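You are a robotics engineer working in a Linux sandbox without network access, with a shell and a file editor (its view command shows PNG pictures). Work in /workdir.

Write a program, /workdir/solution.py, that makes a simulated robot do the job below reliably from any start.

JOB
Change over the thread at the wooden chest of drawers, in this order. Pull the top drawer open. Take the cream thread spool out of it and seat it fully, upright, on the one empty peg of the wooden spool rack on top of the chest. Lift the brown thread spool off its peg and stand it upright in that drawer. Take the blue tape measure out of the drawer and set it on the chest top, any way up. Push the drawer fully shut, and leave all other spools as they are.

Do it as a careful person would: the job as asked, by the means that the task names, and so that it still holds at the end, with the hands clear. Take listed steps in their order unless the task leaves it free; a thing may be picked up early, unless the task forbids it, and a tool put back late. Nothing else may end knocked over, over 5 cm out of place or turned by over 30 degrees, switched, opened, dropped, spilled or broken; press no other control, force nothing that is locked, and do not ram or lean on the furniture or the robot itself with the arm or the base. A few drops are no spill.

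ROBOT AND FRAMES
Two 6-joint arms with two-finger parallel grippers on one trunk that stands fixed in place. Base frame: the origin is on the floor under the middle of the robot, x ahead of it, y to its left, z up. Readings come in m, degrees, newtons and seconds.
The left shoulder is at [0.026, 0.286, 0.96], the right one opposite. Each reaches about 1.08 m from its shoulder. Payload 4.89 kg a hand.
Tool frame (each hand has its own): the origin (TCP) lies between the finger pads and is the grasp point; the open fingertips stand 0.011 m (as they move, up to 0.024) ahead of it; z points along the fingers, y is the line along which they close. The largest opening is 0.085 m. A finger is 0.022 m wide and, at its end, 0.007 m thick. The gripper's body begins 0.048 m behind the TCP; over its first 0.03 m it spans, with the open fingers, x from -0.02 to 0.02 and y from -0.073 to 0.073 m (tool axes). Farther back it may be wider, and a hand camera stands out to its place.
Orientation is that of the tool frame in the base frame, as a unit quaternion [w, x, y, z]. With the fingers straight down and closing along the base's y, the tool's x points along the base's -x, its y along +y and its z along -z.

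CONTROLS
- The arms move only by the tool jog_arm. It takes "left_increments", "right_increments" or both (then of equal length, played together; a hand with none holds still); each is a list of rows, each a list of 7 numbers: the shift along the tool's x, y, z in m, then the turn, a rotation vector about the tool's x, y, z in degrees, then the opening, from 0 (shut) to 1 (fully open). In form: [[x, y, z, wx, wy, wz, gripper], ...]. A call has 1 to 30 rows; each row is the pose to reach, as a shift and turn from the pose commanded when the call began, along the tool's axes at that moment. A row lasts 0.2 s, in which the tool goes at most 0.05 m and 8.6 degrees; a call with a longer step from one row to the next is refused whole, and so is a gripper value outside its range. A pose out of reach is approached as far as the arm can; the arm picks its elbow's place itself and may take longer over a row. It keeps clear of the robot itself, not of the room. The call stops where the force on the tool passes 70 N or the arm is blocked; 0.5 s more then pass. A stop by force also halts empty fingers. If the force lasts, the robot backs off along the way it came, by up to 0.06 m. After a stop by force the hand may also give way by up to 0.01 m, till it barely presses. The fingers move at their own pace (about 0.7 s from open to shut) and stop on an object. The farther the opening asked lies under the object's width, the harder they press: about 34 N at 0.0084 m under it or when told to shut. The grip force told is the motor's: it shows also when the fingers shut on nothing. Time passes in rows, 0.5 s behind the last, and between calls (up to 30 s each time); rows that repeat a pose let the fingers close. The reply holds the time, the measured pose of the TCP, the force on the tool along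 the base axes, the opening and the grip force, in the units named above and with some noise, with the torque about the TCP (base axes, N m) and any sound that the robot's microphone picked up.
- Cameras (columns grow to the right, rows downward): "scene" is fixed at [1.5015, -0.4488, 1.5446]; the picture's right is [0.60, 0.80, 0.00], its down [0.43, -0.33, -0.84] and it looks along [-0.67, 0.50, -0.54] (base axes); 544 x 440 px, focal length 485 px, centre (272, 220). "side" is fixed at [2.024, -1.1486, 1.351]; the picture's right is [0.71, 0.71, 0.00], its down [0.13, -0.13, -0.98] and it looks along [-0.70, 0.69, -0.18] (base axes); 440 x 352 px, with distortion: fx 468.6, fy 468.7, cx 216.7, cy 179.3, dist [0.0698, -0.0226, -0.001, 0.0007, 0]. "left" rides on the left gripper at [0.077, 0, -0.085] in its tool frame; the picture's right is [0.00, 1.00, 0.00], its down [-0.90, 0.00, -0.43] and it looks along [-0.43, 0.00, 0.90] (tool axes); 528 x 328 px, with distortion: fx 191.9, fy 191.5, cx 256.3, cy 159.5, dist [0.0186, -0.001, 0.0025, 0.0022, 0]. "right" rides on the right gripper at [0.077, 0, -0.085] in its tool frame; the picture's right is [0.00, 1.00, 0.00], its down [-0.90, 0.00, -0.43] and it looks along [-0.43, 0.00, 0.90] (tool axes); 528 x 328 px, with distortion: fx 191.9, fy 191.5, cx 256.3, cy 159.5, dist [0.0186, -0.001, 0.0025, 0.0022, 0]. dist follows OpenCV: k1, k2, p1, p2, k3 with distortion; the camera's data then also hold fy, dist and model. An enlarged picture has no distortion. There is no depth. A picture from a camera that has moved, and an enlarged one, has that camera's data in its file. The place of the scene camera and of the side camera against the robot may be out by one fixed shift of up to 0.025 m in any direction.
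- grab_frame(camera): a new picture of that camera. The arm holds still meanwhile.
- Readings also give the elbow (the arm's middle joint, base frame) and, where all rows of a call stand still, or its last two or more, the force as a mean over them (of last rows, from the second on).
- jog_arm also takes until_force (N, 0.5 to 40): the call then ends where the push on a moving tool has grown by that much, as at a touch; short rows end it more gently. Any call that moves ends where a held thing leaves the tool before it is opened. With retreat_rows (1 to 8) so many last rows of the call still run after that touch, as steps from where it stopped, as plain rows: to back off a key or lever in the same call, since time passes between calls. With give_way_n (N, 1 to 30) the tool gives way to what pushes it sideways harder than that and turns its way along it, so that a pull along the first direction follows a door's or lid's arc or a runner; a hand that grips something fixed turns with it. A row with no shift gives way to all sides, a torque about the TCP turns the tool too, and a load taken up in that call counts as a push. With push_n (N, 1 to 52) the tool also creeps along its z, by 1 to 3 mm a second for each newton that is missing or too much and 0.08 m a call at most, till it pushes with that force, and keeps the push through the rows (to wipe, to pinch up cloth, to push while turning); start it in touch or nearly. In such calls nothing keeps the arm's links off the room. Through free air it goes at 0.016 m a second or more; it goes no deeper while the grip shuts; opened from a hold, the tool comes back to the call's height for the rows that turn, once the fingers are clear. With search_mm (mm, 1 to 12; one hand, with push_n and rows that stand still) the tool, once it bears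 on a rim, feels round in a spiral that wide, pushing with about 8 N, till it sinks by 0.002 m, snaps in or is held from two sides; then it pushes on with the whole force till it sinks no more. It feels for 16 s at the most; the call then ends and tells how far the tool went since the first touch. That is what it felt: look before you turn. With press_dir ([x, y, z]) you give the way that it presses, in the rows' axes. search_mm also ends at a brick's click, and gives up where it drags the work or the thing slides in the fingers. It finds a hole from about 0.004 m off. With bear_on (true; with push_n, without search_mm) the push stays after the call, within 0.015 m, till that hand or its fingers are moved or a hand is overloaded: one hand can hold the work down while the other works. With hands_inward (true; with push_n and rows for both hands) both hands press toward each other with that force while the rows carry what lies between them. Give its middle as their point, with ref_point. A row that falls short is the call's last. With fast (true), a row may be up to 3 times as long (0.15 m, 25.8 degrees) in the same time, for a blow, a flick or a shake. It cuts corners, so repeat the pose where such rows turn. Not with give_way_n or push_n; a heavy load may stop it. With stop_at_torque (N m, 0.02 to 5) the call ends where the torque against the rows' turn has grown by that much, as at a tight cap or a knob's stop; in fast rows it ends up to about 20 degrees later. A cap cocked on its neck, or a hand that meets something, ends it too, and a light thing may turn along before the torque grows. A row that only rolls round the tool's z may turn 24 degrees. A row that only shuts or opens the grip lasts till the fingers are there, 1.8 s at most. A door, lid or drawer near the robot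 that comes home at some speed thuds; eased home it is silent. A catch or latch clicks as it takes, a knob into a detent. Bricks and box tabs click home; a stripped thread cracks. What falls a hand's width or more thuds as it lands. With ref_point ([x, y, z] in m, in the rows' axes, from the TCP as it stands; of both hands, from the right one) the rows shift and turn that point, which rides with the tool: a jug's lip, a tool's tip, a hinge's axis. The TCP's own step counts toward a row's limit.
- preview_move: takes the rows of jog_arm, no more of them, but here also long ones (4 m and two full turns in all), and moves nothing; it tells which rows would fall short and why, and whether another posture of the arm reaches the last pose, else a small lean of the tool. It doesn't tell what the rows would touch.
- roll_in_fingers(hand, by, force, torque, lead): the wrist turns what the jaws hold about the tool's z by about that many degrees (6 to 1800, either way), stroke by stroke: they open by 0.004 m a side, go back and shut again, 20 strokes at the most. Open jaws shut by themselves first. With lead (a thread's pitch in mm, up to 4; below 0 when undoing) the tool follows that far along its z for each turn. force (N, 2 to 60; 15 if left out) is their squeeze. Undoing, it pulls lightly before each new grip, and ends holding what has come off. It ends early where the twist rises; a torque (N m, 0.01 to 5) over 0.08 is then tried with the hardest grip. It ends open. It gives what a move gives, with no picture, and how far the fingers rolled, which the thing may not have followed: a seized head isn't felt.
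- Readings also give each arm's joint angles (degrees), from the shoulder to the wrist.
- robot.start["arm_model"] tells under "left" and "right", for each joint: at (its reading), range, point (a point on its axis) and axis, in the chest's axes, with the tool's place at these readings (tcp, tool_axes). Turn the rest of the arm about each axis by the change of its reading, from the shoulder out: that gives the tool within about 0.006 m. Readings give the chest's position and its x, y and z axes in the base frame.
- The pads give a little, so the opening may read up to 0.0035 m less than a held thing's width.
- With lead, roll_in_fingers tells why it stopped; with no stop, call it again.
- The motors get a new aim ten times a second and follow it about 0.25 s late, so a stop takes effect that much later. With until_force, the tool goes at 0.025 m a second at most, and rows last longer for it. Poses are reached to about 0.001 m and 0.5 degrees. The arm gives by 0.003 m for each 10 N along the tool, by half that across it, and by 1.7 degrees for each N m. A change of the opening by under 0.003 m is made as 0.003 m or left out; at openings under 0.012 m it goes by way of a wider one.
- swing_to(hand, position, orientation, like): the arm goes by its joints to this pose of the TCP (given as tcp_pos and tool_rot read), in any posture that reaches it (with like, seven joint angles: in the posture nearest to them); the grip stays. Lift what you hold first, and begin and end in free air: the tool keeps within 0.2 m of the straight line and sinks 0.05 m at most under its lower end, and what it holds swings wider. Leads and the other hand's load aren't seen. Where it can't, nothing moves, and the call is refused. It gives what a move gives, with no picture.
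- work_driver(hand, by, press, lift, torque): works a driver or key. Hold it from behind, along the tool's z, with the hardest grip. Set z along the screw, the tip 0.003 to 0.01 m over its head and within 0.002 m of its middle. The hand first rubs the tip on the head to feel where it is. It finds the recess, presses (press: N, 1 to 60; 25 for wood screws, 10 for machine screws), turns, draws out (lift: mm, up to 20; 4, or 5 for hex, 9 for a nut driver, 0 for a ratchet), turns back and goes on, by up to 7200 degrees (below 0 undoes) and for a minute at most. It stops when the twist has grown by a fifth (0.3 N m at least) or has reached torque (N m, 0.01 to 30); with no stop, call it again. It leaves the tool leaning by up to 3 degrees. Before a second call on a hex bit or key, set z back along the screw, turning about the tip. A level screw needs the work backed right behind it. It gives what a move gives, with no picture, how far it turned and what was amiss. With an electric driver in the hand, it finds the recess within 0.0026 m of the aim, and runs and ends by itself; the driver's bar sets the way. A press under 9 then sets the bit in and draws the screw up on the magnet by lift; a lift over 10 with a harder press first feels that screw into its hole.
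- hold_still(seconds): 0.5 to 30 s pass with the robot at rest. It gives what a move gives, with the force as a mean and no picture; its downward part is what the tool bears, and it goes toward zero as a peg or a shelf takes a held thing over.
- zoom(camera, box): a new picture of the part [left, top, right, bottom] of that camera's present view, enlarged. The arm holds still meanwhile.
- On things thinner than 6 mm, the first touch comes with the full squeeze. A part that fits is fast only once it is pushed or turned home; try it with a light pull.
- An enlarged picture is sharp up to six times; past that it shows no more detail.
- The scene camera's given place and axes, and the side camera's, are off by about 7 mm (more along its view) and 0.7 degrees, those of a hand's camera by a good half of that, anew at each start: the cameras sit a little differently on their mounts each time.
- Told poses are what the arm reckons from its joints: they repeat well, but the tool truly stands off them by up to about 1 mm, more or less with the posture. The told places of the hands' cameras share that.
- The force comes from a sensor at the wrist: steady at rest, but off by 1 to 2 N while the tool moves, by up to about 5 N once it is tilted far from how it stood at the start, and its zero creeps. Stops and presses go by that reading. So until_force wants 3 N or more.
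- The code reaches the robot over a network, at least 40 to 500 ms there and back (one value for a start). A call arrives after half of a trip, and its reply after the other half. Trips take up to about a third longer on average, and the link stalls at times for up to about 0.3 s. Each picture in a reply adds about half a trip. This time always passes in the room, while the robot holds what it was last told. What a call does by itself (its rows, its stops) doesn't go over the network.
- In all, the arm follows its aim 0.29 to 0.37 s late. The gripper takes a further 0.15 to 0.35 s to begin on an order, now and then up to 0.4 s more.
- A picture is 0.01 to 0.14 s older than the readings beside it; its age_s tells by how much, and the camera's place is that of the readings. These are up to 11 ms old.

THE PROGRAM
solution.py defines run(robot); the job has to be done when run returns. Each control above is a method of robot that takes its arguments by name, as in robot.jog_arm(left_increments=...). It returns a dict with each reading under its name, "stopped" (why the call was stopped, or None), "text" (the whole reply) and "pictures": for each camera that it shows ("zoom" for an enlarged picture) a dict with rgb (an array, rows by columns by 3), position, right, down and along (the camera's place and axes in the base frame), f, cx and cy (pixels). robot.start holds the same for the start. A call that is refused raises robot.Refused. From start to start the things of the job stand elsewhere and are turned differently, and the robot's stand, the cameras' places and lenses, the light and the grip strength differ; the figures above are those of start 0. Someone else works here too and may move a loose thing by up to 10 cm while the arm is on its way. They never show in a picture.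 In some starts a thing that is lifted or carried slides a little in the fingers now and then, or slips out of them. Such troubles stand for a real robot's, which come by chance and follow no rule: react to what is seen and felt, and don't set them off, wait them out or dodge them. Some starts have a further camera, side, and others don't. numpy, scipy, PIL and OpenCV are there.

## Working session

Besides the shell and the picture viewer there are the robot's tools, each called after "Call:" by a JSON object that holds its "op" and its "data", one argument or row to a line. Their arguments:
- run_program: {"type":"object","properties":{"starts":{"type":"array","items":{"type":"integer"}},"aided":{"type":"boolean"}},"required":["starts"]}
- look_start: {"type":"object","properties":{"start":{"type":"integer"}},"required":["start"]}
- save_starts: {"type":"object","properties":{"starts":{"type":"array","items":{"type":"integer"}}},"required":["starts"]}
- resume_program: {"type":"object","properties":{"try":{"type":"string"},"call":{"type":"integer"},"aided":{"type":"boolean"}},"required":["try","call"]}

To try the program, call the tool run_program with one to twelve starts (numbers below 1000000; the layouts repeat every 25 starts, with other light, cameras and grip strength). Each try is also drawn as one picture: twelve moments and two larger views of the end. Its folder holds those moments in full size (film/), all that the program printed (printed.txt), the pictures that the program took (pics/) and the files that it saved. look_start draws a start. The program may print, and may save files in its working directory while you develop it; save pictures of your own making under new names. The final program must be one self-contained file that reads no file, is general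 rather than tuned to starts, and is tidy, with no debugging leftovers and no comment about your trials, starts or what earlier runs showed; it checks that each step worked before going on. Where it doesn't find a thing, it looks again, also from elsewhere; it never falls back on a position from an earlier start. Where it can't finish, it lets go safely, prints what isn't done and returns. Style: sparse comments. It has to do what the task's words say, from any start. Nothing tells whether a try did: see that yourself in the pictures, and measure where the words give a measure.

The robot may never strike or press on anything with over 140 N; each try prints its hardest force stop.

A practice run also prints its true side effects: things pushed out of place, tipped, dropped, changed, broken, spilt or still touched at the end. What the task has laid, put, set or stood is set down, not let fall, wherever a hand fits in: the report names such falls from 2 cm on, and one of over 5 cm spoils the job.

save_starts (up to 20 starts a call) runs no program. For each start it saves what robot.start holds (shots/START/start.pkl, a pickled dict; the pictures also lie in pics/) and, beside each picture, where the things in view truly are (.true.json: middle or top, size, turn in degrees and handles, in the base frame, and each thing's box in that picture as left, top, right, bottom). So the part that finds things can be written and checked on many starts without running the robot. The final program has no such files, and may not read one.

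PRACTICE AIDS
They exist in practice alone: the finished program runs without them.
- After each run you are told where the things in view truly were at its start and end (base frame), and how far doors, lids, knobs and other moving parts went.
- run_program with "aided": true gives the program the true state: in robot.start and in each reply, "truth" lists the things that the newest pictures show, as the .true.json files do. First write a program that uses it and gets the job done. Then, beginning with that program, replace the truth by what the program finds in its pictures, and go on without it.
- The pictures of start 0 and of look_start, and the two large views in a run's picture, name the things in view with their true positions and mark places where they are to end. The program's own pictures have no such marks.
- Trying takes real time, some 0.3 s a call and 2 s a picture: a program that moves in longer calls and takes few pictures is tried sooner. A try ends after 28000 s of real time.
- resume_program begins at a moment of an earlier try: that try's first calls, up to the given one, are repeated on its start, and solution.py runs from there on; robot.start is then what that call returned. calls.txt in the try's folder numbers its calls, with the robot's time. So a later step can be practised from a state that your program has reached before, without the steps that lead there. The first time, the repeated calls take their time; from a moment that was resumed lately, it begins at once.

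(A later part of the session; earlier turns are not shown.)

```bash
cd /workdir && cat src/0_const.py src/a_kin.py src/b_view.py src/c_world.py
```

```text
"""Thread changeover at a chest of drawers."""
import contextlib
import copy
import functools
import heapq
import itertools
import math

import cv2
import numpy as np
from scipy.ndimage import gaussian_filter, minimum_filter
from scipy.optimize import least_squares, minimize
from scipy.spatial.transform import Rotation, Slerp

UP = np.array([0.0, 0.0, 1.0])
FULL_GAP = 0.085
FINGER_BALLS = 84
LONGEST_SLIDE = 0.028
BEAM = (0.06, 0, 0.775), (0.11, 0.55, 0.025)
LEANS = range(-50, 70, 5)
HALF_TURNS = np.array([0, math.pi])
NO_LOAD = np.zeros((0, 4))
JOINT_WEIGHTS = np.array([1.0, 1.0, 0.8, 0.4, 0.4, 0.25])

# Sizes of the furniture and the things; the chest's own axes are u (along the front) and v (toward the back).
TOP_HALF, TOP_Z, BOARD = np.array([0.4, 0.225]), 0.95, 0.024
FRONT_U, FRONT_V, TRAVEL, WALL = 0.383, -0.214, 0.343, 0.012
KNOB_U, KNOB_V, KNOB_Z, KNOB_WIDTH = 0.201, -0.238, 0.831, 0.034
INSIDE_U, INSIDE_V, FLOOR_Z, RIM_Z = 0.3435, (-0.183, 0.171), 0.769, 0.894
SPOOL_R, SPOOL_H, REEL_H = 0.0145, 0.054, 0.043
THREAD_R, THREAD_LENGTH = 0.0132, {SPOOL_H: 0.045, REEL_H: 0.032}
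RACK_HALF, RACK_Z, PEG_H = (0.05, 0.14), 0.962, 0.038
PEGS = np.array([(u, v, 0.0) for u in (-0.023, 0.023) for v in np.arange(-2, 3) * 0.052])
SPOOL_SIZE, TAPE_SIZE = (2 * SPOOL_R, 2 * SPOOL_R, SPOOL_H), (0.072, 0.032, 0.067)

# Colours, as shares of the white of a spool's end.
CREAM, BROWN = (0.75, 0.69, 0.55), (0.31, 0.19, 0.115)
WOOD, WHITE = (0.81, 0.68, 0.53), (1.0, 1.0, 1.0)


class Trouble(Exception):
    """A step did not go as it should."""


class OutOfReach(Trouble):
    """No pose of the hand suits the purpose."""


class Bump(Trouble):
    """The arm ran into something."""


def unit(v):
    v = np.asarray(v, float)
    return v / np.maximum(np.linalg.norm(v, axis=-1, keepdims=True), 1e-12)


def rotm(vec):
    return Rotation.from_rotvec(vec).as_matrix()


def rotv(mat):
    return Rotation.from_matrix(mat).as_rotvec()


def dot(a, b):
    return np.sum(a * b, axis=-1)


def angle_about(axis, a, b):
    return np.arctan2(dot(axis, np.cross(a, b)), dot(a, b) - dot(a, axis) * dot(b, axis))


def tool_axes(heading, lean):
    """Fingers leaning from straight down toward the heading and closing level, with the camera on that side."""
    h = np.array([math.cos(heading), math.sin(heading), 0.0])
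    z = math.sin(lean) * h - math.cos(lean) * UP
    x = math.cos(lean) * h + math.sin(lean) * UP
    return np.column_stack([x, np.cross(z, x), z])


class Kinematics:
    """Closed-form model of one arm."""

    JOINTS = [0, 1, 3, 4, 5, 6]

    def __init__(self, model, origin):
        j = self.JOINTS
        self.q0 = np.radians(model["at"])[j]
        self.limits = np.radians(model["range"])[j]
        self.pts = np.array(model["point"])[j] + origin
        self.axes = unit(np.array(model["axis"])[j])
        self.tcp = np.array(model["tcp"]) + origin
        self.rot = np.array(model["tool_axes"]).T
        p, a = self.pts, self.axes
        centre = p[4] + a[4] * dot(self.tcp - p[4], a[4])
        self.hand = dot(self.tcp - centre, self.rot[:, 2])
        self.offset = dot(centre - p[0], a[1])
        self.link5 = dot(centre - p[3], a[4])
        self.ahead = np.cross(a[1], UP)
        flat = lambda v: np.array([dot(v, self.ahead), v[2]])
        self.upper, self.fore = flat(p[2] - p[1]), flat(p[3] - p[2])
        self.lateral = [dot(v - p[0], a[1]) for v in p[1:4]]
        self.foot = np.array([p[0, 0], p[0, 1], p[1, 2]])

    def solve(self, pos, rot, wrist=1):
        """Joint angles, the points along the arm, and the least margin to a limit (below 0: out of reach)."""
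        pos = np.atleast_2d(pos)
        rot = np.broadcast_to(rot, (len(pos), 3, 3))
        a, z = self.axes, rot[:, :, 2]
        centre = pos - self.hand * z
        d = centre - self.foot
        radius = np.maximum(np.hypot(d[:, 0], d[:, 1]), abs(self.offset) + 1e-6)
        yaw = np.arctan2(d[:, 1], d[:, 0]) - np.arcsin(self.offset / radius)
        ahead = np.stack([np.cos(yaw), np.sin(yaw), 0 * yaw], -1)
        side = np.cross(UP, ahead)
        a5 = wrist * unit(np.cross(side, z)) * np.sign(dot(np.cross(a[1], self.rot[:, 2]), a[4]))
        w1 = centre - self.link5 * a5 - self.foot
        r, h = dot(w1, ahead), w1[:, 2]
        l1, l2 = np.linalg.norm(self.upper), np.linalg.norm(self.fore)
        cos_bend = (r * r + h * h - l1 * l1 - l2 * l2) / (2 * l1 * l2)
        bend = np.arccos(np.clip(cos_bend, -1, 1))
        lean = np.arctan2(r, h) - np.arctan2(l2 * np.sin(bend), l1 + l2 * np.cos(bend))
        lean0, fore0 = math.atan2(*self.upper), math.atan2(*self.fore)
        pitch = np.arctan2(dot(a5, ahead), a5[:, 2]) - math.atan2(dot(a[4], self.ahead), a[4][2])
        s5, s6 = dot(a[3], a[1]), dot(a[5], self.rot[:, 2])
        dq = np.stack([
            angle_about(a[0], self.ahead, ahead),
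            lean - lean0,
            bend - (fore0 - lean0),
            np.sign(s5) * (pitch - (lean + bend - fore0)),
            angle_about(a5, side, z) - angle_about(a[4], a[1], self.rot[:, 2]),
            np.sign(s6) * (angle_about(z, a5, rot[:, :, 0]) - angle_about(self.rot[:, 2], a[4], self.rot[:, 0])),
        ], -1)
        middle = self.limits.mean(1)
        q = (self.q0 + dq - middle + np.pi) % (2 * np.pi) - np.pi + middle
        margin = np.minimum(q - self.limits[:, 0], self.limits[:, 1] - q).min(1)
        margin = np.minimum(margin, np.arccos(np.clip(np.abs(dot(side, z)), 0, 1)))
        margin = np.minimum(margin, bend - 0.1)
        elbow = self.foot + l1 * (np.sin(lean)[:, None] * ahead + np.cos(lean)[:, None] * UP)
        wrist1 = self.foot + r[:, None] * ahead + h[:, None] * UP
        chain = np.stack([
            self.foot + self.lateral[0] * side, elbow + self.lateral[0] * side, elbow + self.lateral[1] * side,
            wrist1 + self.lateral[2] * side, wrist1 + self.offset * side, centre], 1)
        return q, chain, margin

    def forward(self, q):
        rot, shift = np.eye(3), 0
        for p, a, d in zip(self.pts, self.axes, (np.atleast_2d(q) - self.q0).T):
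            step = rotm(np.outer(d, a))
            rot, shift = rot @ step, shift + (rot @ (p - step @ p)[..., None])[..., 0]
        return rot @ self.tcp + shift, rot @ self.rot


class View:
    """One picture with its camera."""

    def __init__(self, pic):
        self.rgb = np.asarray(pic["rgb"])
        self.origin = np.array(pic["position"], float)
        self.axes = rotm(rotv(np.column_stack([pic["right"], pic["down"], pic["along"]])))
        self.focal = np.array([pic["f"], pic.get("fy", pic["f"])], float)
        self.centre = np.array([pic["cx"], pic["cy"]], float) - 0.5
        self.dist = np.array(pic.get("dist", np.zeros(5)), float)
        self.size = np.array(self.rgb.shape[1::-1])
        self.clear, self.tint, self.corrected = np.ones(self.rgb.shape[:2], np.uint8), np.ones(3), False

    def moved(self, shift, turn):
        """The same picture with its camera shifted and turned in its own axes."""
        view = copy.copy(self)
        view.origin, view.axes = self.origin + self.axes @ shift, self.axes @ rotm(turn)
        return view

    def hide(self, centres, radii):
        depths = (centres - self.origin) @ self.axes[:, 2]
        for px, radius, depth in zip(self.project(centres), radii, depths):
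            if depth > 0.03:
                cv2.circle(self.clear, px.round().astype(int).tolist(), int(self.focal[0] * radius / depth) + 1, 0, -1)

    def warp(self, xy):
        k1, k2, p1, p2, k3 = self.dist
        x, y = xy[..., 0], xy[..., 1]
        r2 = np.minimum(x * x + y * y, 4.0)
        gain = 1 + r2 * (k1 + r2 * (k2 + r2 * k3))
        return np.stack([x * gain + 2 * p1 * x * y + p2 * (r2 + 2 * x * x),
                         y * gain + p1 * (r2 + 2 * y * y) + 2 * p2 * x * y], -1)

    def project(self, pts):
        local = (np.asarray(pts) - self.origin) @ self.axes
        return self.warp(local[..., :2] / np.maximum(local[..., 2:], 1e-3)) * self.focal + self.centre

    def rays(self, px):
        target = (np.asarray(px, float) - self.centre) / self.focal
        xy = target
        for _ in range(6):
            xy = xy + target - self.warp(xy)
        return unit(np.concatenate([xy, np.ones_like(xy[..., :1])], -1) @ self.axes.T)

    def hit(self, px, point, normal=UP):
        ray = self.rays(px)
        return self.origin + ray * (dot(point - self.origin, normal) / dot(ray, normal))[..., None]

    def sees(self, pts, border=1):
        px = self.project(pts)
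        return np.all((px >= border) & (px <= self.size - 1 - border), axis=-1)

    def shows(self, pts):
        return self.sees(pts) & (self.sample(pts, self.clear) > 0)

    def sample(self, pts, image=None):
        image = self.rgb if image is None else image
        px = np.clip(self.project(pts), -5, 5000).astype(np.float32)
        grid = px.reshape(-1, px.shape[-2], 2)
        out = cv2.remap(image, grid[..., 0], grid[..., 1], cv2.INTER_LINEAR, borderMode=cv2.BORDER_REPLICATE)
        return out.reshape(px.shape[:-1] + image.shape[2:])

    def sample_seen(self, pts, image):
        return np.where(self.sees(pts), self.sample(pts, image), math.nan)


def tip_ahead(gap):
    return 0.024 - 0.013 * (gap / FULL_GAP) ** 2.9


def hand_balls(gap):
    """The hand as balls (x, y, z, radius) in the tool frame, the fingers first."""
    tip, y = tip_ahead(gap), gap / 2
    fingers, rest = [], []
    for s in (-1, 1):
        for d in np.linspace(0.001, 0.036, 7):
            fingers += [(x, s * (y + t), tip - d, 0.001) for x in (-0.01, 0.01) for t in (0.001, 0.006)]
            fingers += [(x, s * (y + 0.004 + 0.48 * d), tip - d - 0.002, 0.003) for x in (-0.0045, 0.0045)]
        rest += [(x, s * (y + d), tip - 0.048, 0.0105) for x in (-0.005, 0.005) for d in (0.007, 0.021)]
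        rest += [(0, s * ((y + 0.023) * (1 - t) + 0.059 * t), (tip - 0.05) * (1 - t) - 0.085 * t, 0.011)
                 for t in (0.33, 0.66, 1)]
        rest += [(x, s * (y / 2 + 0.011), tip / 2 - 0.06, 0.009) for x in (-0.01, 0.01)]
        rest += [(0, s * 0.013, -0.068, 0.021), (0, s * 0.026, -0.086, 0.021)]
        rest += [(-0.043, s * 0.009, z, 0.015) for z in (-0.092, -0.112)]
    rest += [(0.027 * math.cos(t), 0.027 * math.sin(t), -0.108, 0.012) for t in np.arange(8) * math.pi / 4]
    rest += [(0, 0, z, 0.04) for z in (-0.127, -0.15, -0.175, -0.2)]
    rest += [(0.081, 0, -0.1, 0.022), (0.052, 0, -0.115, 0.011)]
    return np.array(fingers + rest)


def arm_balls(chain, rot):
    """The links as balls: upper arm (6), forearm (9), first wrist housing (2), the other wrist housings (6)."""
    shoulder, elbow_in, elbow_out, wrist1, wrist2, centre = np.moveaxis(chain, 1, 0)
    parts = [(shoulder, elbow_in, np.linspace(0, 1, 6), [0.075, 0.06, 0.055, 0.055, 0.06, 0.075]),
             (elbow_out, wrist1, np.linspace(0, 0.92, 9), [0.065] + [0.045] * 8),
             (wrist1, wrist2, [-0.22, 0.3], [0.048] * 2),
             (wrist2, centre, [-0.27, 0.1, 0.5, 1.0], [0.048] * 4),
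             (centre, centre - rot[:, :, 2], [0.03, -0.03], [0.048, 0.042])]
    pts = [a[:, None] + np.reshape(t, (1, -1, 1)) * (b - a)[:, None] for a, b, t, _ in parts]
    return np.concatenate(pts, 1), np.concatenate([r for *_, r in parts])


def ball_gap(a, ra, b, rb):
    sq = dot(a, a)[:, :, None] + dot(b, b)[:, None] - 2 * a @ np.swapaxes(b, 1, 2)
    return (np.sqrt(np.maximum(sq, 0)) - ra[:, None] - rb).min((1, 2))


class Solids:
    """Upright boxes and cylinders that the robot has to keep clear of."""

    def __init__(self):
        self.items = []

    def box(self, centre, half, yaw=0.0, rounding=0.0):
        self.items.append((np.array(centre, float), np.array(half, float), yaw, rounding))

    def post(self, foot, radius, height):
        self.box(foot + UP * height / 2, [0, 0, height / 2], 0.0, radius)

    def distance(self, pts, reach=0.16):
        """Signed distance of each point to the nearest solid, capped at reach."""
        x, y, z = (np.ascontiguousarray(pts[..., i], np.float32).ravel() for i in range(3))
        best = np.full(len(x), reach, np.float32)
        for centre, half, yaw, rounding in self.items:
            c, s = math.cos(yaw), math.sin(yaw)
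            wide = np.array([abs(c) * half[0] + abs(s) * half[1], abs(s) * half[0] + abs(c) * half[1]]) + rounding
            near = np.flatnonzero((np.abs(z - centre[2]) < half[2] + best) & (np.abs(x - centre[0]) < wide[0] + best)
                                  & (np.abs(y - centre[1]) < wide[1] + best))
            dx, dy = x[near] - centre[0], y[near] - centre[1]
            a, b = np.abs(c * dx + s * dy) - half[0], np.abs(c * dy - s * dx) - half[1]
            flat = np.hypot(np.maximum(a, 0), np.maximum(b, 0)) + np.minimum(np.maximum(a, b), 0) - rounding
            tall = np.abs(z[near] - centre[2]) - half[2]
            d = np.hypot(np.maximum(flat, 0), np.maximum(tall, 0)) + np.minimum(np.maximum(flat, tall), 0)
            best[near] = np.minimum(best[near], d)
        return best.reshape(pts.shape[:-1])
```

```bash
cd /workdir && cat src/d_chest.py src/f_arm.py
```

```text
class Frame:
    """A place and a turn on the floor."""

    def __init__(self, x, y, yaw):
        self.origin, self.yaw = np.array([x, y, 0.0]), yaw
        self.axes = rotm(UP * yaw)

    def at(self, *pts):
        return self.origin + np.asarray(pts[0] if len(pts) == 1 else pts, float) @ self.axes.T

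    def local(self, pts):
        return (np.asarray(pts) - self.origin) @ self.axes

    def area(self, half, z, u=0.0, v=0.0):
        return Area(self.at(u, v, 0) * (1, 1, 0) + UP * z, half, self.yaw)


class Area:
    """A level rectangle."""

    def __init__(self, middle, half, yaw=0.0):
        self.middle, self.half, self.yaw = np.array(middle, float), np.ones(2) * half, yaw
        self.frame, self.z = Frame(*middle[:2], yaw), middle[2]

    def raised(self, rise, margin=0.0):
        return Area(self.middle + UP * rise, np.maximum(self.half + margin, 0), self.yaw)

    def grid(self, step):
        counts = np.ceil(self.half / step - 0.01)
        u, v = (np.clip(np.arange(-n, n + 1) * step, -h, h) for n, h in zip(counts, self.half))
        return self.frame.at(np.stack([*np.meshgrid(u, v), np.full((len(v), len(u)), self.z)], -1))

    def points(self, step):
        return self.grid(step).reshape(-1, 3)

    def covers(self, pts):
        return np.all(np.abs(self.frame.local(pts)[..., :2]) < self.half, axis=-1)


def warmth_and_light(rgb):
    log = np.log(cv2.GaussianBlur(rgb.astype(np.float32), (0, 0), 0.7) + 12)
    return np.dstack([log[..., 0] - log[..., 2], log[..., 1]])


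def wood_level(feature):
    """The warmth that parts wood from wall and floor."""
    warmth = feature[..., 0][feature[..., 1] > np.percentile(feature[..., 1], 40)]
    scaled = np.clip(warmth * 170 + 20, 0, 255).astype(np.uint8)
    return (cv2.threshold(scaled, 0, 255, cv2.THRESH_OTSU)[0] - 20) / 170


def search_chest(view, near=None):
    """Places for the chest, best first, at which wood ends along the rim of its top and fills its body."""
    feature = warmth_and_light(view.rgb)
    other = ((feature[..., 0] < wood_level(feature)) & (feature[..., 1] > 4.0)).astype(np.float32)
    if near is None:
        middle, reach, yaws = view.hit(view.size / 2, UP * TOP_Z), 0.6, np.radians(np.arange(0, 180, 2.5))
    else:
        middle, reach, yaws = near.origin, 0.12, near.yaw + np.radians(np.arange(-8, 9))
    step, n = 0.0125, round(reach / 0.0125)
    nu, nv = np.round(TOP_HALF / step).astype(int)

    def around(image, du=0, dv=0):
        row, col = image.shape[0] // 2 + dv, image.shape[1] // 2 + du
        return image[row - n:row + n + 1, col - n:col + n + 1]

    found = []
    for yaw in yaws:
        grid = Frame(*middle[:2], yaw).area(TOP_HALF + reach + step, TOP_Z).grid(step)
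        flat, seen = view.sample(grid, feature / np.float32([0.2, 0.4])), view.shows(grid)
        beyond, score = view.sample(grid, other) * seen, 0
        for axis, box, du, dv in ((1, (1, 2 * nv - 1), nu, 0), (0, (2 * nu - 1, 1), 0, nv)):
            rise = np.clip(np.roll(flat, -1, axis) - np.roll(flat, 1, axis), -1, 1).sum(-1) * seen
            for sign in (-1, 1):
                edge = around(cv2.blur(-sign * rise, box), sign * du, sign * dv)
                free = around(cv2.blur(np.roll(beyond, -sign, axis), box), sign * du, sign * dv)
                score += np.sqrt(np.maximum(edge, 0)) * (1 + free ** 2)
        for drop in (0, 0.25, 0.5):
            cut = grid - UP * drop
            foreign = np.where(view.shows(cut), view.sample(cut, other), np.float32(0.05))
            score *= np.exp(-2 * around(cv2.blur(foreign, (2 * nu - 3, 2 * nv - 3))))
        row, col = np.unravel_index(score.argmax(), score.shape)
        chest = Frame(*around(grid)[row, col, :2], yaw)
        facing_away = chest.local(np.zeros(3))[1] > 0
        found.append((score.max(), Frame(*chest.origin[:2], yaw + math.pi * facing_away)))
    return sorted(found, key=lambda f: -f[0])


def fit_chest(chest, views, reach):
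    """Refines the chest's place on the rim of its top; also tells what share of its ends and long sides agrees."""
    rim, out = [], []
    for axis, sign in itertools.product((0, 1), (-1, 1)):
        for t in np.arange(-TOP_HALF[1 - axis] + 0.03, TOP_HALF[1 - axis] - 0.02, 0.015):
            p = np.array([t, t, TOP_Z])
            p[axis] = sign * TOP_HALF[axis]
            rim.append(p)
            out.append(np.eye(3)[axis] * sign)
    rim, out = np.array(rim), np.array(out)
    features, misses = [warmth_and_light(view.rgb) for view in views], []
    for span in (reach, reach / 2, 0.006):
        offsets = np.arange(-span - 0.004, span + 0.0041, 0.0005)
        found, index = [], []
        for view, feature in zip(views, features):
            lines = chest.at(rim[:, None] + offsets[:, None] * out[:, None])
            along = np.cross(UP, out) @ chest.axes.T
            f = np.mean([view.sample(lines + d * along[:, None], feature) for d in (-0.005, 0, 0.005)], 0)
            drop = np.maximum((f[:, :-6] - f[:, 6:]) / (0.2, 0.4), 0).sum(-1)
            peak = drop.argmax(1)
            good = view.sees(lines).all(1) & (drop.max(1) > 0.2) & (f[..., 1].min(1) > f[:, 0, 1] - 1.3)
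            good &= f[:, 0, 0] > np.percentile(feature[..., 0], 95) - 0.45
            found.append(lines[np.arange(len(rim)), peak + 3][good])
            index.append(np.flatnonzero(good))
        found, index = np.concatenate(found), np.concatenate(index)
        start = np.array([*chest.origin[:2], chest.yaw])

        def misfit(x):
            return np.r_[dot(Frame(*x).local(found) - rim[index], out[index]), (x - start) * 0.05]

        fit = least_squares(misfit, start, loss="cauchy", f_scale=span / 5)
        chest, misses = Frame(*fit.x), np.abs(fit.fun[:-3])
    agrees = np.isin(np.arange(len(rim)), index[misses < 0.003])
    return chest, [agrees[out[:, axis] != 0].mean() for axis in (0, 1)]


def find_discs(view, area):
    """The middles of the white spool ends that show in this area."""
    span = np.linalg.norm(area.middle - view.origin) / view.focal[0]
    step = float(np.clip(span * 0.8, 0.0006, 0.001))
    grid = area.grid(step)
    pale = cv2.GaussianBlur(view.rgb.astype(np.float32), (0, 0), max(0.4 * step / span, 0.3)).min(2)
    flat = view.sample(grid, pale)
    n = round(0.018 / step)
    radius = np.hypot(*np.mgrid[-n:n + 1, -n:n + 1]) * step

    def ring(image, low, high):
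        kernel = ((radius >= low) & (radius <= high)).astype(np.float32)
        return cv2.filter2D(image, -1, kernel / kernel.sum())

    white = ring(flat, 0.0065, 0.0115)
    rough = np.sqrt(np.maximum(ring(flat * flat, 0.0065, 0.0115) - white ** 2, 0))
    score = (white - ring(flat, 0, 0.003) - 2 * rough) / (white + 10)
    score *= white > 0.97 * ring(flat, 0.0155, 0.018)
    peaks = (score > 0.1) & (score == cv2.dilate(score, np.ones((n, n)))) & (white > 0.45 * np.percentile(pale, 99))
    middles = [centre_bore(view, pale, point) for point in grid[peaks & view.shows(grid)]]
    return np.reshape([middle for middle in middles if middle is not None], (-1, 3))


def centre_bore(view, pale, middle):
    """Centres a point on the bore in a spool's upper end; None if there is no bore."""
    turn = np.arange(32) * math.pi / 16
    spokes = np.c_[np.cos(turn), np.sin(turn), 0 * turn]
    radii = np.arange(0.0005, 0.0105, 0.0001)
    for _ in range(3):
        pts = middle + spokes[:, None] * radii[:, None]
        if not view.sees(pts).all():
            return None
        level = view.sample(pts, pale)
        white, dark = np.median(level[:, -25:]), level[:, :35].min(1, keepdims=True)
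        if np.median(dark) > 0.85 * white or np.percentile(level[:, -25:], 8) < 0.75 * white:
            return None
        share = np.clip((white - level) / np.maximum(white - dark, 1), 0, 1)
        share[np.arange(len(radii)) < level[:, :35].argmin(1)[:, None]] = 1
        edge = radii[0] + np.clip((share - 0.25) / 0.5, 0, 1).sum(1) * 0.0001
        middle = middle + 2 * np.mean(edge[:, None] * spokes, 0)
    colour = view.sample(middle + 0.009 * spokes).mean(0)
    is_round, is_white = 0.002 < edge.mean() < 0.0058 and edge.std() < 0.0009, np.ptp(colour) < 0.32 * colour.max()
    return middle if is_round and is_white else None


def fit_rack(tops, prior_yaw):
    """The rack's frame from the tops of the spools on it; None if they don't stand like that."""
    tops, best = tops * (1, 1, 0), (4, None)
    for a, b in itertools.combinations(tops, 2):
        if abs(np.linalg.norm(b - a) - 0.104) > 0.008:
            continue
        yaw = prior_yaw + (math.atan2(*(b - a)[1::-1]) - prior_yaw) % math.pi - math.pi / 2
        for peg in PEGS:
            frame = Frame(*((a + b) / 2 - rotm(UP * yaw) @ peg)[:2], yaw)
            miss = np.linalg.norm(tops[:, None] - frame.at(PEGS), axis=2).min(0)
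            votes = np.sum(np.maximum(1 - (miss / 0.014) ** 2, 0))
            if votes > best[0]:
                best = (votes, frame)
    return best[1] and settle_rack(best[1], tops)


def pegs_under(rack, tops):
    """The peg that each of these tops stands on, or -1."""
    miss = np.linalg.norm((tops[:, None] - rack.at(PEGS))[..., :2], axis=2)
    return np.where(miss.min(1) < 0.013, miss.argmin(1), -1)


def settle_rack(rack, tops):
    pegs, start = pegs_under(rack, tops), np.array([*rack.origin[:2], rack.yaw])

    def misfit(x):
        return np.r_[(Frame(*x).at(PEGS[pegs]) - tops)[pegs >= 0, :2].ravel(), (x - start) * 0.01]

    return Frame(*least_squares(misfit, start, loss="soft_l1", f_scale=0.0007).x)


def calibrate(views, rack):
    """The shift and turn of the hand's camera that make its views of the rack's spools agree; None if none does."""
    z, seen = RACK_Z + SPOOL_H, []
    for view in views:
        tops = find_discs(view, rack.area(np.add(RACK_HALF, 0.04), z))
        shown = fit_rack(tops, rack.yaw)
        if shown and np.linalg.norm(shown.origin - rack.origin) < 0.035:
            pegs = pegs_under(shown, tops)
            seen.append((view, view.project(tops[pegs >= 0]), pegs[pegs >= 0]))
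    if len(seen) < 3:
        return None

    def misses(x):
        places, slack = Frame(*x[6:9]).at(PEGS + UP * z), x[9:].reshape(-1, 3)
        return np.concatenate([(view.moved(x[:3], x[3:6]).hit(px, UP * z - s) + s - places[pegs])[:, :2].ravel()
                               for (view, px, pegs), s in zip(seen, slack)])

    def misfit(x):
        return np.r_[2.5 * np.arcsinh(misses(x) / 0.0005), x[:3] / 0.004, x[3:6] / 0.005, x[9:] / 0.0006]

    x = least_squares(misfit, np.r_[np.zeros(6), rack.origin[:2], rack.yaw, np.zeros(3 * len(seen))], x_scale=0.01).x
    return x[:6] if np.percentile(np.abs(misses(x)), 90) < 0.001 and np.abs(x[9:]).max() < 0.003 else None


class Link:
    """The robot with its latest readings."""

    def __init__(self, robot):
        self.robot, self.readings = robot, dict(robot.start)

    def call(self, control, **arguments):
        try:
            reply = getattr(self.robot, control)(**arguments)
        except self.robot.Refused as refusal:
            raise Trouble(f"{control} was refused: {refusal}") from None
        self.readings.update(reply)
        return reply

    def picture(self, camera, box=None):
        if box is None:
            return View(self.call("grab_frame", camera=camera)["pictures"][camera])
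        return View(self.call("zoom", camera=camera, box=box)["pictures"]["zoom"])


class Arm:
    def __init__(self, link, name):
        self.link, self.name, self.other = link, name, None
        self.kin = Kinematics(link.readings["arm_model"][name], np.array(link.readings["chest position"]))
        self.home = self.pos, self.rot
        hand = hand_balls(FULL_GAP)[FINGER_BALLS::3]
        links, radii = arm_balls(self.kin.solve(*self.home)[1], self.rot[None])
        self.parked = np.r_[self.pos + hand[:, :3] @ self.rot.T, links[0]], np.r_[hand[:, 3] + 0.015, radii]
        self.lens = View(link.readings["pictures"][name])
        self.mount = self.rot.T @ (self.lens.origin - self.pos), self.rot.T @ self.lens.axes
        self.eye_error, self.tint = None, np.ones(3)
        self.opening, self.load = FULL_GAP, NO_LOAD

    def read(self, key):
        return np.array(self.link.readings[f"{self.name}_{key}"], float)

    @property
    def pos(self):
        return self.read("tcp_pos")

    @property
    def rot(self):
        return Rotation.from_quat(np.roll(self.read("tool_rot"), -1)).as_matrix()

    @property
    def gap(self):
        return float(self.read("finger_gap"))

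    @property
    def joints(self):
        return np.radians(self.read("joint angles"))[Kinematics.JOINTS]

    def clearance(self, pos, rot, solids, gap, load=NO_LOAD):
        """The room to spare in each pose, against the solids, the robot itself and the limits of the joints."""
        pos = np.atleast_2d(pos)
        rot = np.broadcast_to(rot, (len(pos), 3, 3))
        _, chain, margin = self.kin.solve(pos, rot)
        room = np.minimum((margin - 0.08) * 0.3, 0.05)
        ok = room > -0.02
        if ok.any():
            balls = np.r_[hand_balls(gap), load]
            hand = pos[ok, None] + balls[:, :3] @ np.swapaxes(rot[ok], 1, 2)
            links, radii = arm_balls(chain[ok], rot[ok])
            spare = np.clip(-balls[:, 2] * 0.05, 0, 0.008)
            other, other_radii = self.other.parked
            room[ok] = np.min([
                room[ok],
                (solids.distance(hand) - balls[:, 3] - spare).min(1),
                (solids.distance(links) - radii - 0.015).min(1),
                2 * (ball_gap(hand[:, FINGER_BALLS:], balls[FINGER_BALLS:, 3], links[:, :17], radii[:17]) - 0.028),
                ball_gap(np.concatenate([hand[:, ::7], links], 1), np.r_[balls[::7, 3], radii],
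                         other[None], other_radii) - 0.05], 0)
        return room

    def effort(self, pos, rot):
        return np.linalg.norm((self.kin.solve(pos, rot)[0] - self.joints) * JOINT_WEIGHTS, axis=1)

    def jog(self, shifts, turns, **options):
        rows = [[*shift, *turn, self.opening / FULL_GAP] for shift, turn in zip(shifts.tolist(), turns.tolist())]
        stopped = self.link.call("jog_arm", **{f"{self.name}_increments": rows}, **options)["stopped"]
        dbg(" jog", self.name, len(rows), self.pos, self.read("contact_force"), self.gap, options, stopped)
        if stopped and not ("until_force" in options and "as was asked" in stopped):
            kind = Bump if "blocked" in stopped or "passed its limit" in stopped else Trouble
            raise kind(f"the {self.name} arm was stopped: {stopped}")
        return bool(stopped)

    def follow(self, pos, rot, step, **options):
        """Plays a path, easing in and out; tells whether a touch ended it."""
        turns = Rotation.from_matrix(rot)
        lengths = np.maximum(np.linalg.norm(np.diff(pos, axis=0), axis=1) / step,
                             (turns[:-1].inv() * turns[1:]).magnitude() / math.radians(7))
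        along = np.r_[0, np.cumsum(lengths + 1e-6)]
        pieces = math.ceil(along[-1] / 23)
        count = math.ceil(along[-1] / pieces) + 2
        speed = np.minimum(np.minimum(np.arange(count) + 1, count - np.arange(count)), 3)
        for piece in range(pieces):
            marks = np.minimum((piece + np.cumsum(speed) / speed.sum()) / pieces * along[-1], along[-1])
            places = np.column_stack([np.interp(marks, along, axis) for axis in np.transpose(pos)])
            attitudes = Slerp(along, turns)(marks).as_matrix()
            if self.jog((places - self.pos) @ self.rot, np.degrees(rotv(self.rot.T @ attitudes)), **options):
                return True
            if np.linalg.norm(places[-1] - self.pos) > 0.02:
                raise Trouble(f"the {self.name} arm fell short of its way")
        return False

    def line(self, pos, rot=None, step=0.02, **options):
        rot = self.rot if rot is None else rot
        return self.follow(np.array([self.pos, pos]), np.array([self.rot, rot]), step, **options)

    def fingers(self, gap):
        if abs(gap - self.opening) > 0.002:
            self.opening = min(gap, FULL_GAP)
            self.jog(np.zeros((1, 3)), np.zeros((1, 3)))

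    def feel_in(self, way):
        """Feels round till the held thing finds its hole, and pushes it home."""
        rows = [[0] * 6 + [self.opening / FULL_GAP]] * 10
        self.link.call("jog_arm", **{f"{self.name}_increments": rows}, push_n=6, search_mm=4,
                       press_dir=(way @ self.rot).tolist())
        dbg("feel", self.link.readings["text"])

    def route(self, pos, rot, solids, berth):
        """Poses along a way that gives things this berth, found on a small roadmap in joint space; or None."""
        gap = max(self.gap, self.opening)
        ends = np.array([self.joints, self.kin.solve(pos, rot)[0][0]])
        end_pos, end_rot = self.kin.forward(ends)
        end_room = self.clearance(end_pos, end_rot, solids, gap, self.load)

        def poses_and_spare(q):
            p, r = self.kin.forward(q)
            away = np.linalg.norm(p[:, None] - end_pos, axis=2)
            need = np.minimum((end_room - 0.003 + 0.1 * np.maximum(away - 0.03, 0)).min(1), berth)
            return p, r, self.clearance(p, r, solids, gap, self.load) - need

        def leg(a, b):
            return poses_and_spare(np.linspace(a, b, int(np.abs((b - a) * JOINT_WEIGHTS).sum() / 0.02) + 2))

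        chance = np.random.default_rng(0)
        lifts = [p + UP * rise + unit((self.kin.foot - p) * (1, 1, 0)) * back
                 for p in end_pos for rise in (0.05, 0.12, 0.22) for back in (0, 0.08)]
        lifted, _, margin = self.kin.solve(np.array(lifts), np.repeat(end_rot, 6, 0))
        known = np.r_[ends, lifted[margin > 0.1], [self.kin.q0]]
        mix = chance.dirichlet(np.full(len(known), 0.2), 80) @ known + chance.normal(0, 0.12, (80, 6)) / JOINT_WEIGHTS
        nodes = np.r_[known[2:], np.clip(mix, *self.kin.limits.T)]
        nodes = np.r_[ends, nodes[poses_and_spare(nodes)[2] > 0.005][:45]]
        cost = np.linalg.norm((nodes[:, None] - nodes) * JOINT_WEIGHTS, axis=2) + 0.1
        ways, queue = {}, [(0, 0, 0, 0)]
        while queue and 1 not in ways:
            _, spent, node, parent = heapq.heappop(queue)
            if node in ways:
                continue
            way = leg(nodes[parent], nodes[node])
            if node == 0 or way[2].min() >= 0:
                ways[node] = ways.get(parent, []) + [way[:2]] * (node > 0)
                for k in set(range(len(nodes))) - set(ways):
                    heapq.heappush(queue, (spent + cost[node, k] + cost[k, 1], spent + cost[node, k], k, node))
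        dbg(" route" if 1 in ways else "NO ROUTE", self.name, len(ways.get(1, [])), end_room, berth)
        return [np.concatenate(part) for part in zip(*ways[1])] if 1 in ways else None

    def travel(self, pos, rot, solids):
        if np.linalg.norm(pos - self.pos) > 0.003 or np.linalg.norm(rotv(rot @ self.rot.T)) > 0.03:
            way = self.route(pos, rot, solids, 0.025) or self.route(pos, rot, solids, 0.005)
            if way is None:
                raise Trouble(f"no clear way for the {self.name} arm")
            self.follow(*way, 0.035 if len(self.load) else 0.045)
        if np.linalg.norm(pos - self.pos) > 0.004 or np.linalg.norm(rotv(rot @ self.rot.T)) > 0.02:
            self.line(pos, rot)

    def corrected(self, view):
        if self.eye_error is not None and not view.corrected:
            view = view.moved(self.eye_error[:3], self.eye_error[3:])
            view.corrected = True
        return view

    def look(self, points=None, shots=1):
        """A picture from the hand's camera, enlarged on these points, with the hand and its load masked."""
        lens, box = copy.copy(self.lens), None
        lens.origin, lens.axes = self.pos + self.rot @ self.mount[0], self.rot @ self.mount[1]
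        if points is not None:
            px = np.clip(lens.project(points), 0, lens.size)
            half = lens.size * np.clip(np.max(np.ptp(px, axis=0) / lens.size), 0.2, 1) / 2
            middle = np.clip((px.min(0) + px.max(0)) / 2, half, lens.size - half)
            box = np.r_[middle - half, middle + half].round().astype(int).tolist()
        view, *more = (self.link.picture(self.name, box) for _ in range(shots))
        if more:
            view.rgb = np.mean([shot.rgb for shot in (view, *more)], 0, np.float32)
        view.origin, view.axes, view.tint = lens.origin, lens.axes, self.tint
        view, balls = self.corrected(view), np.r_[hand_balls(self.gap)[:-2], self.load]
        view.hide(self.pos + balls[:, :3] @ self.rot.T, balls[:, 3] + 0.003)
        dbg("view", view, self)
        return view
```

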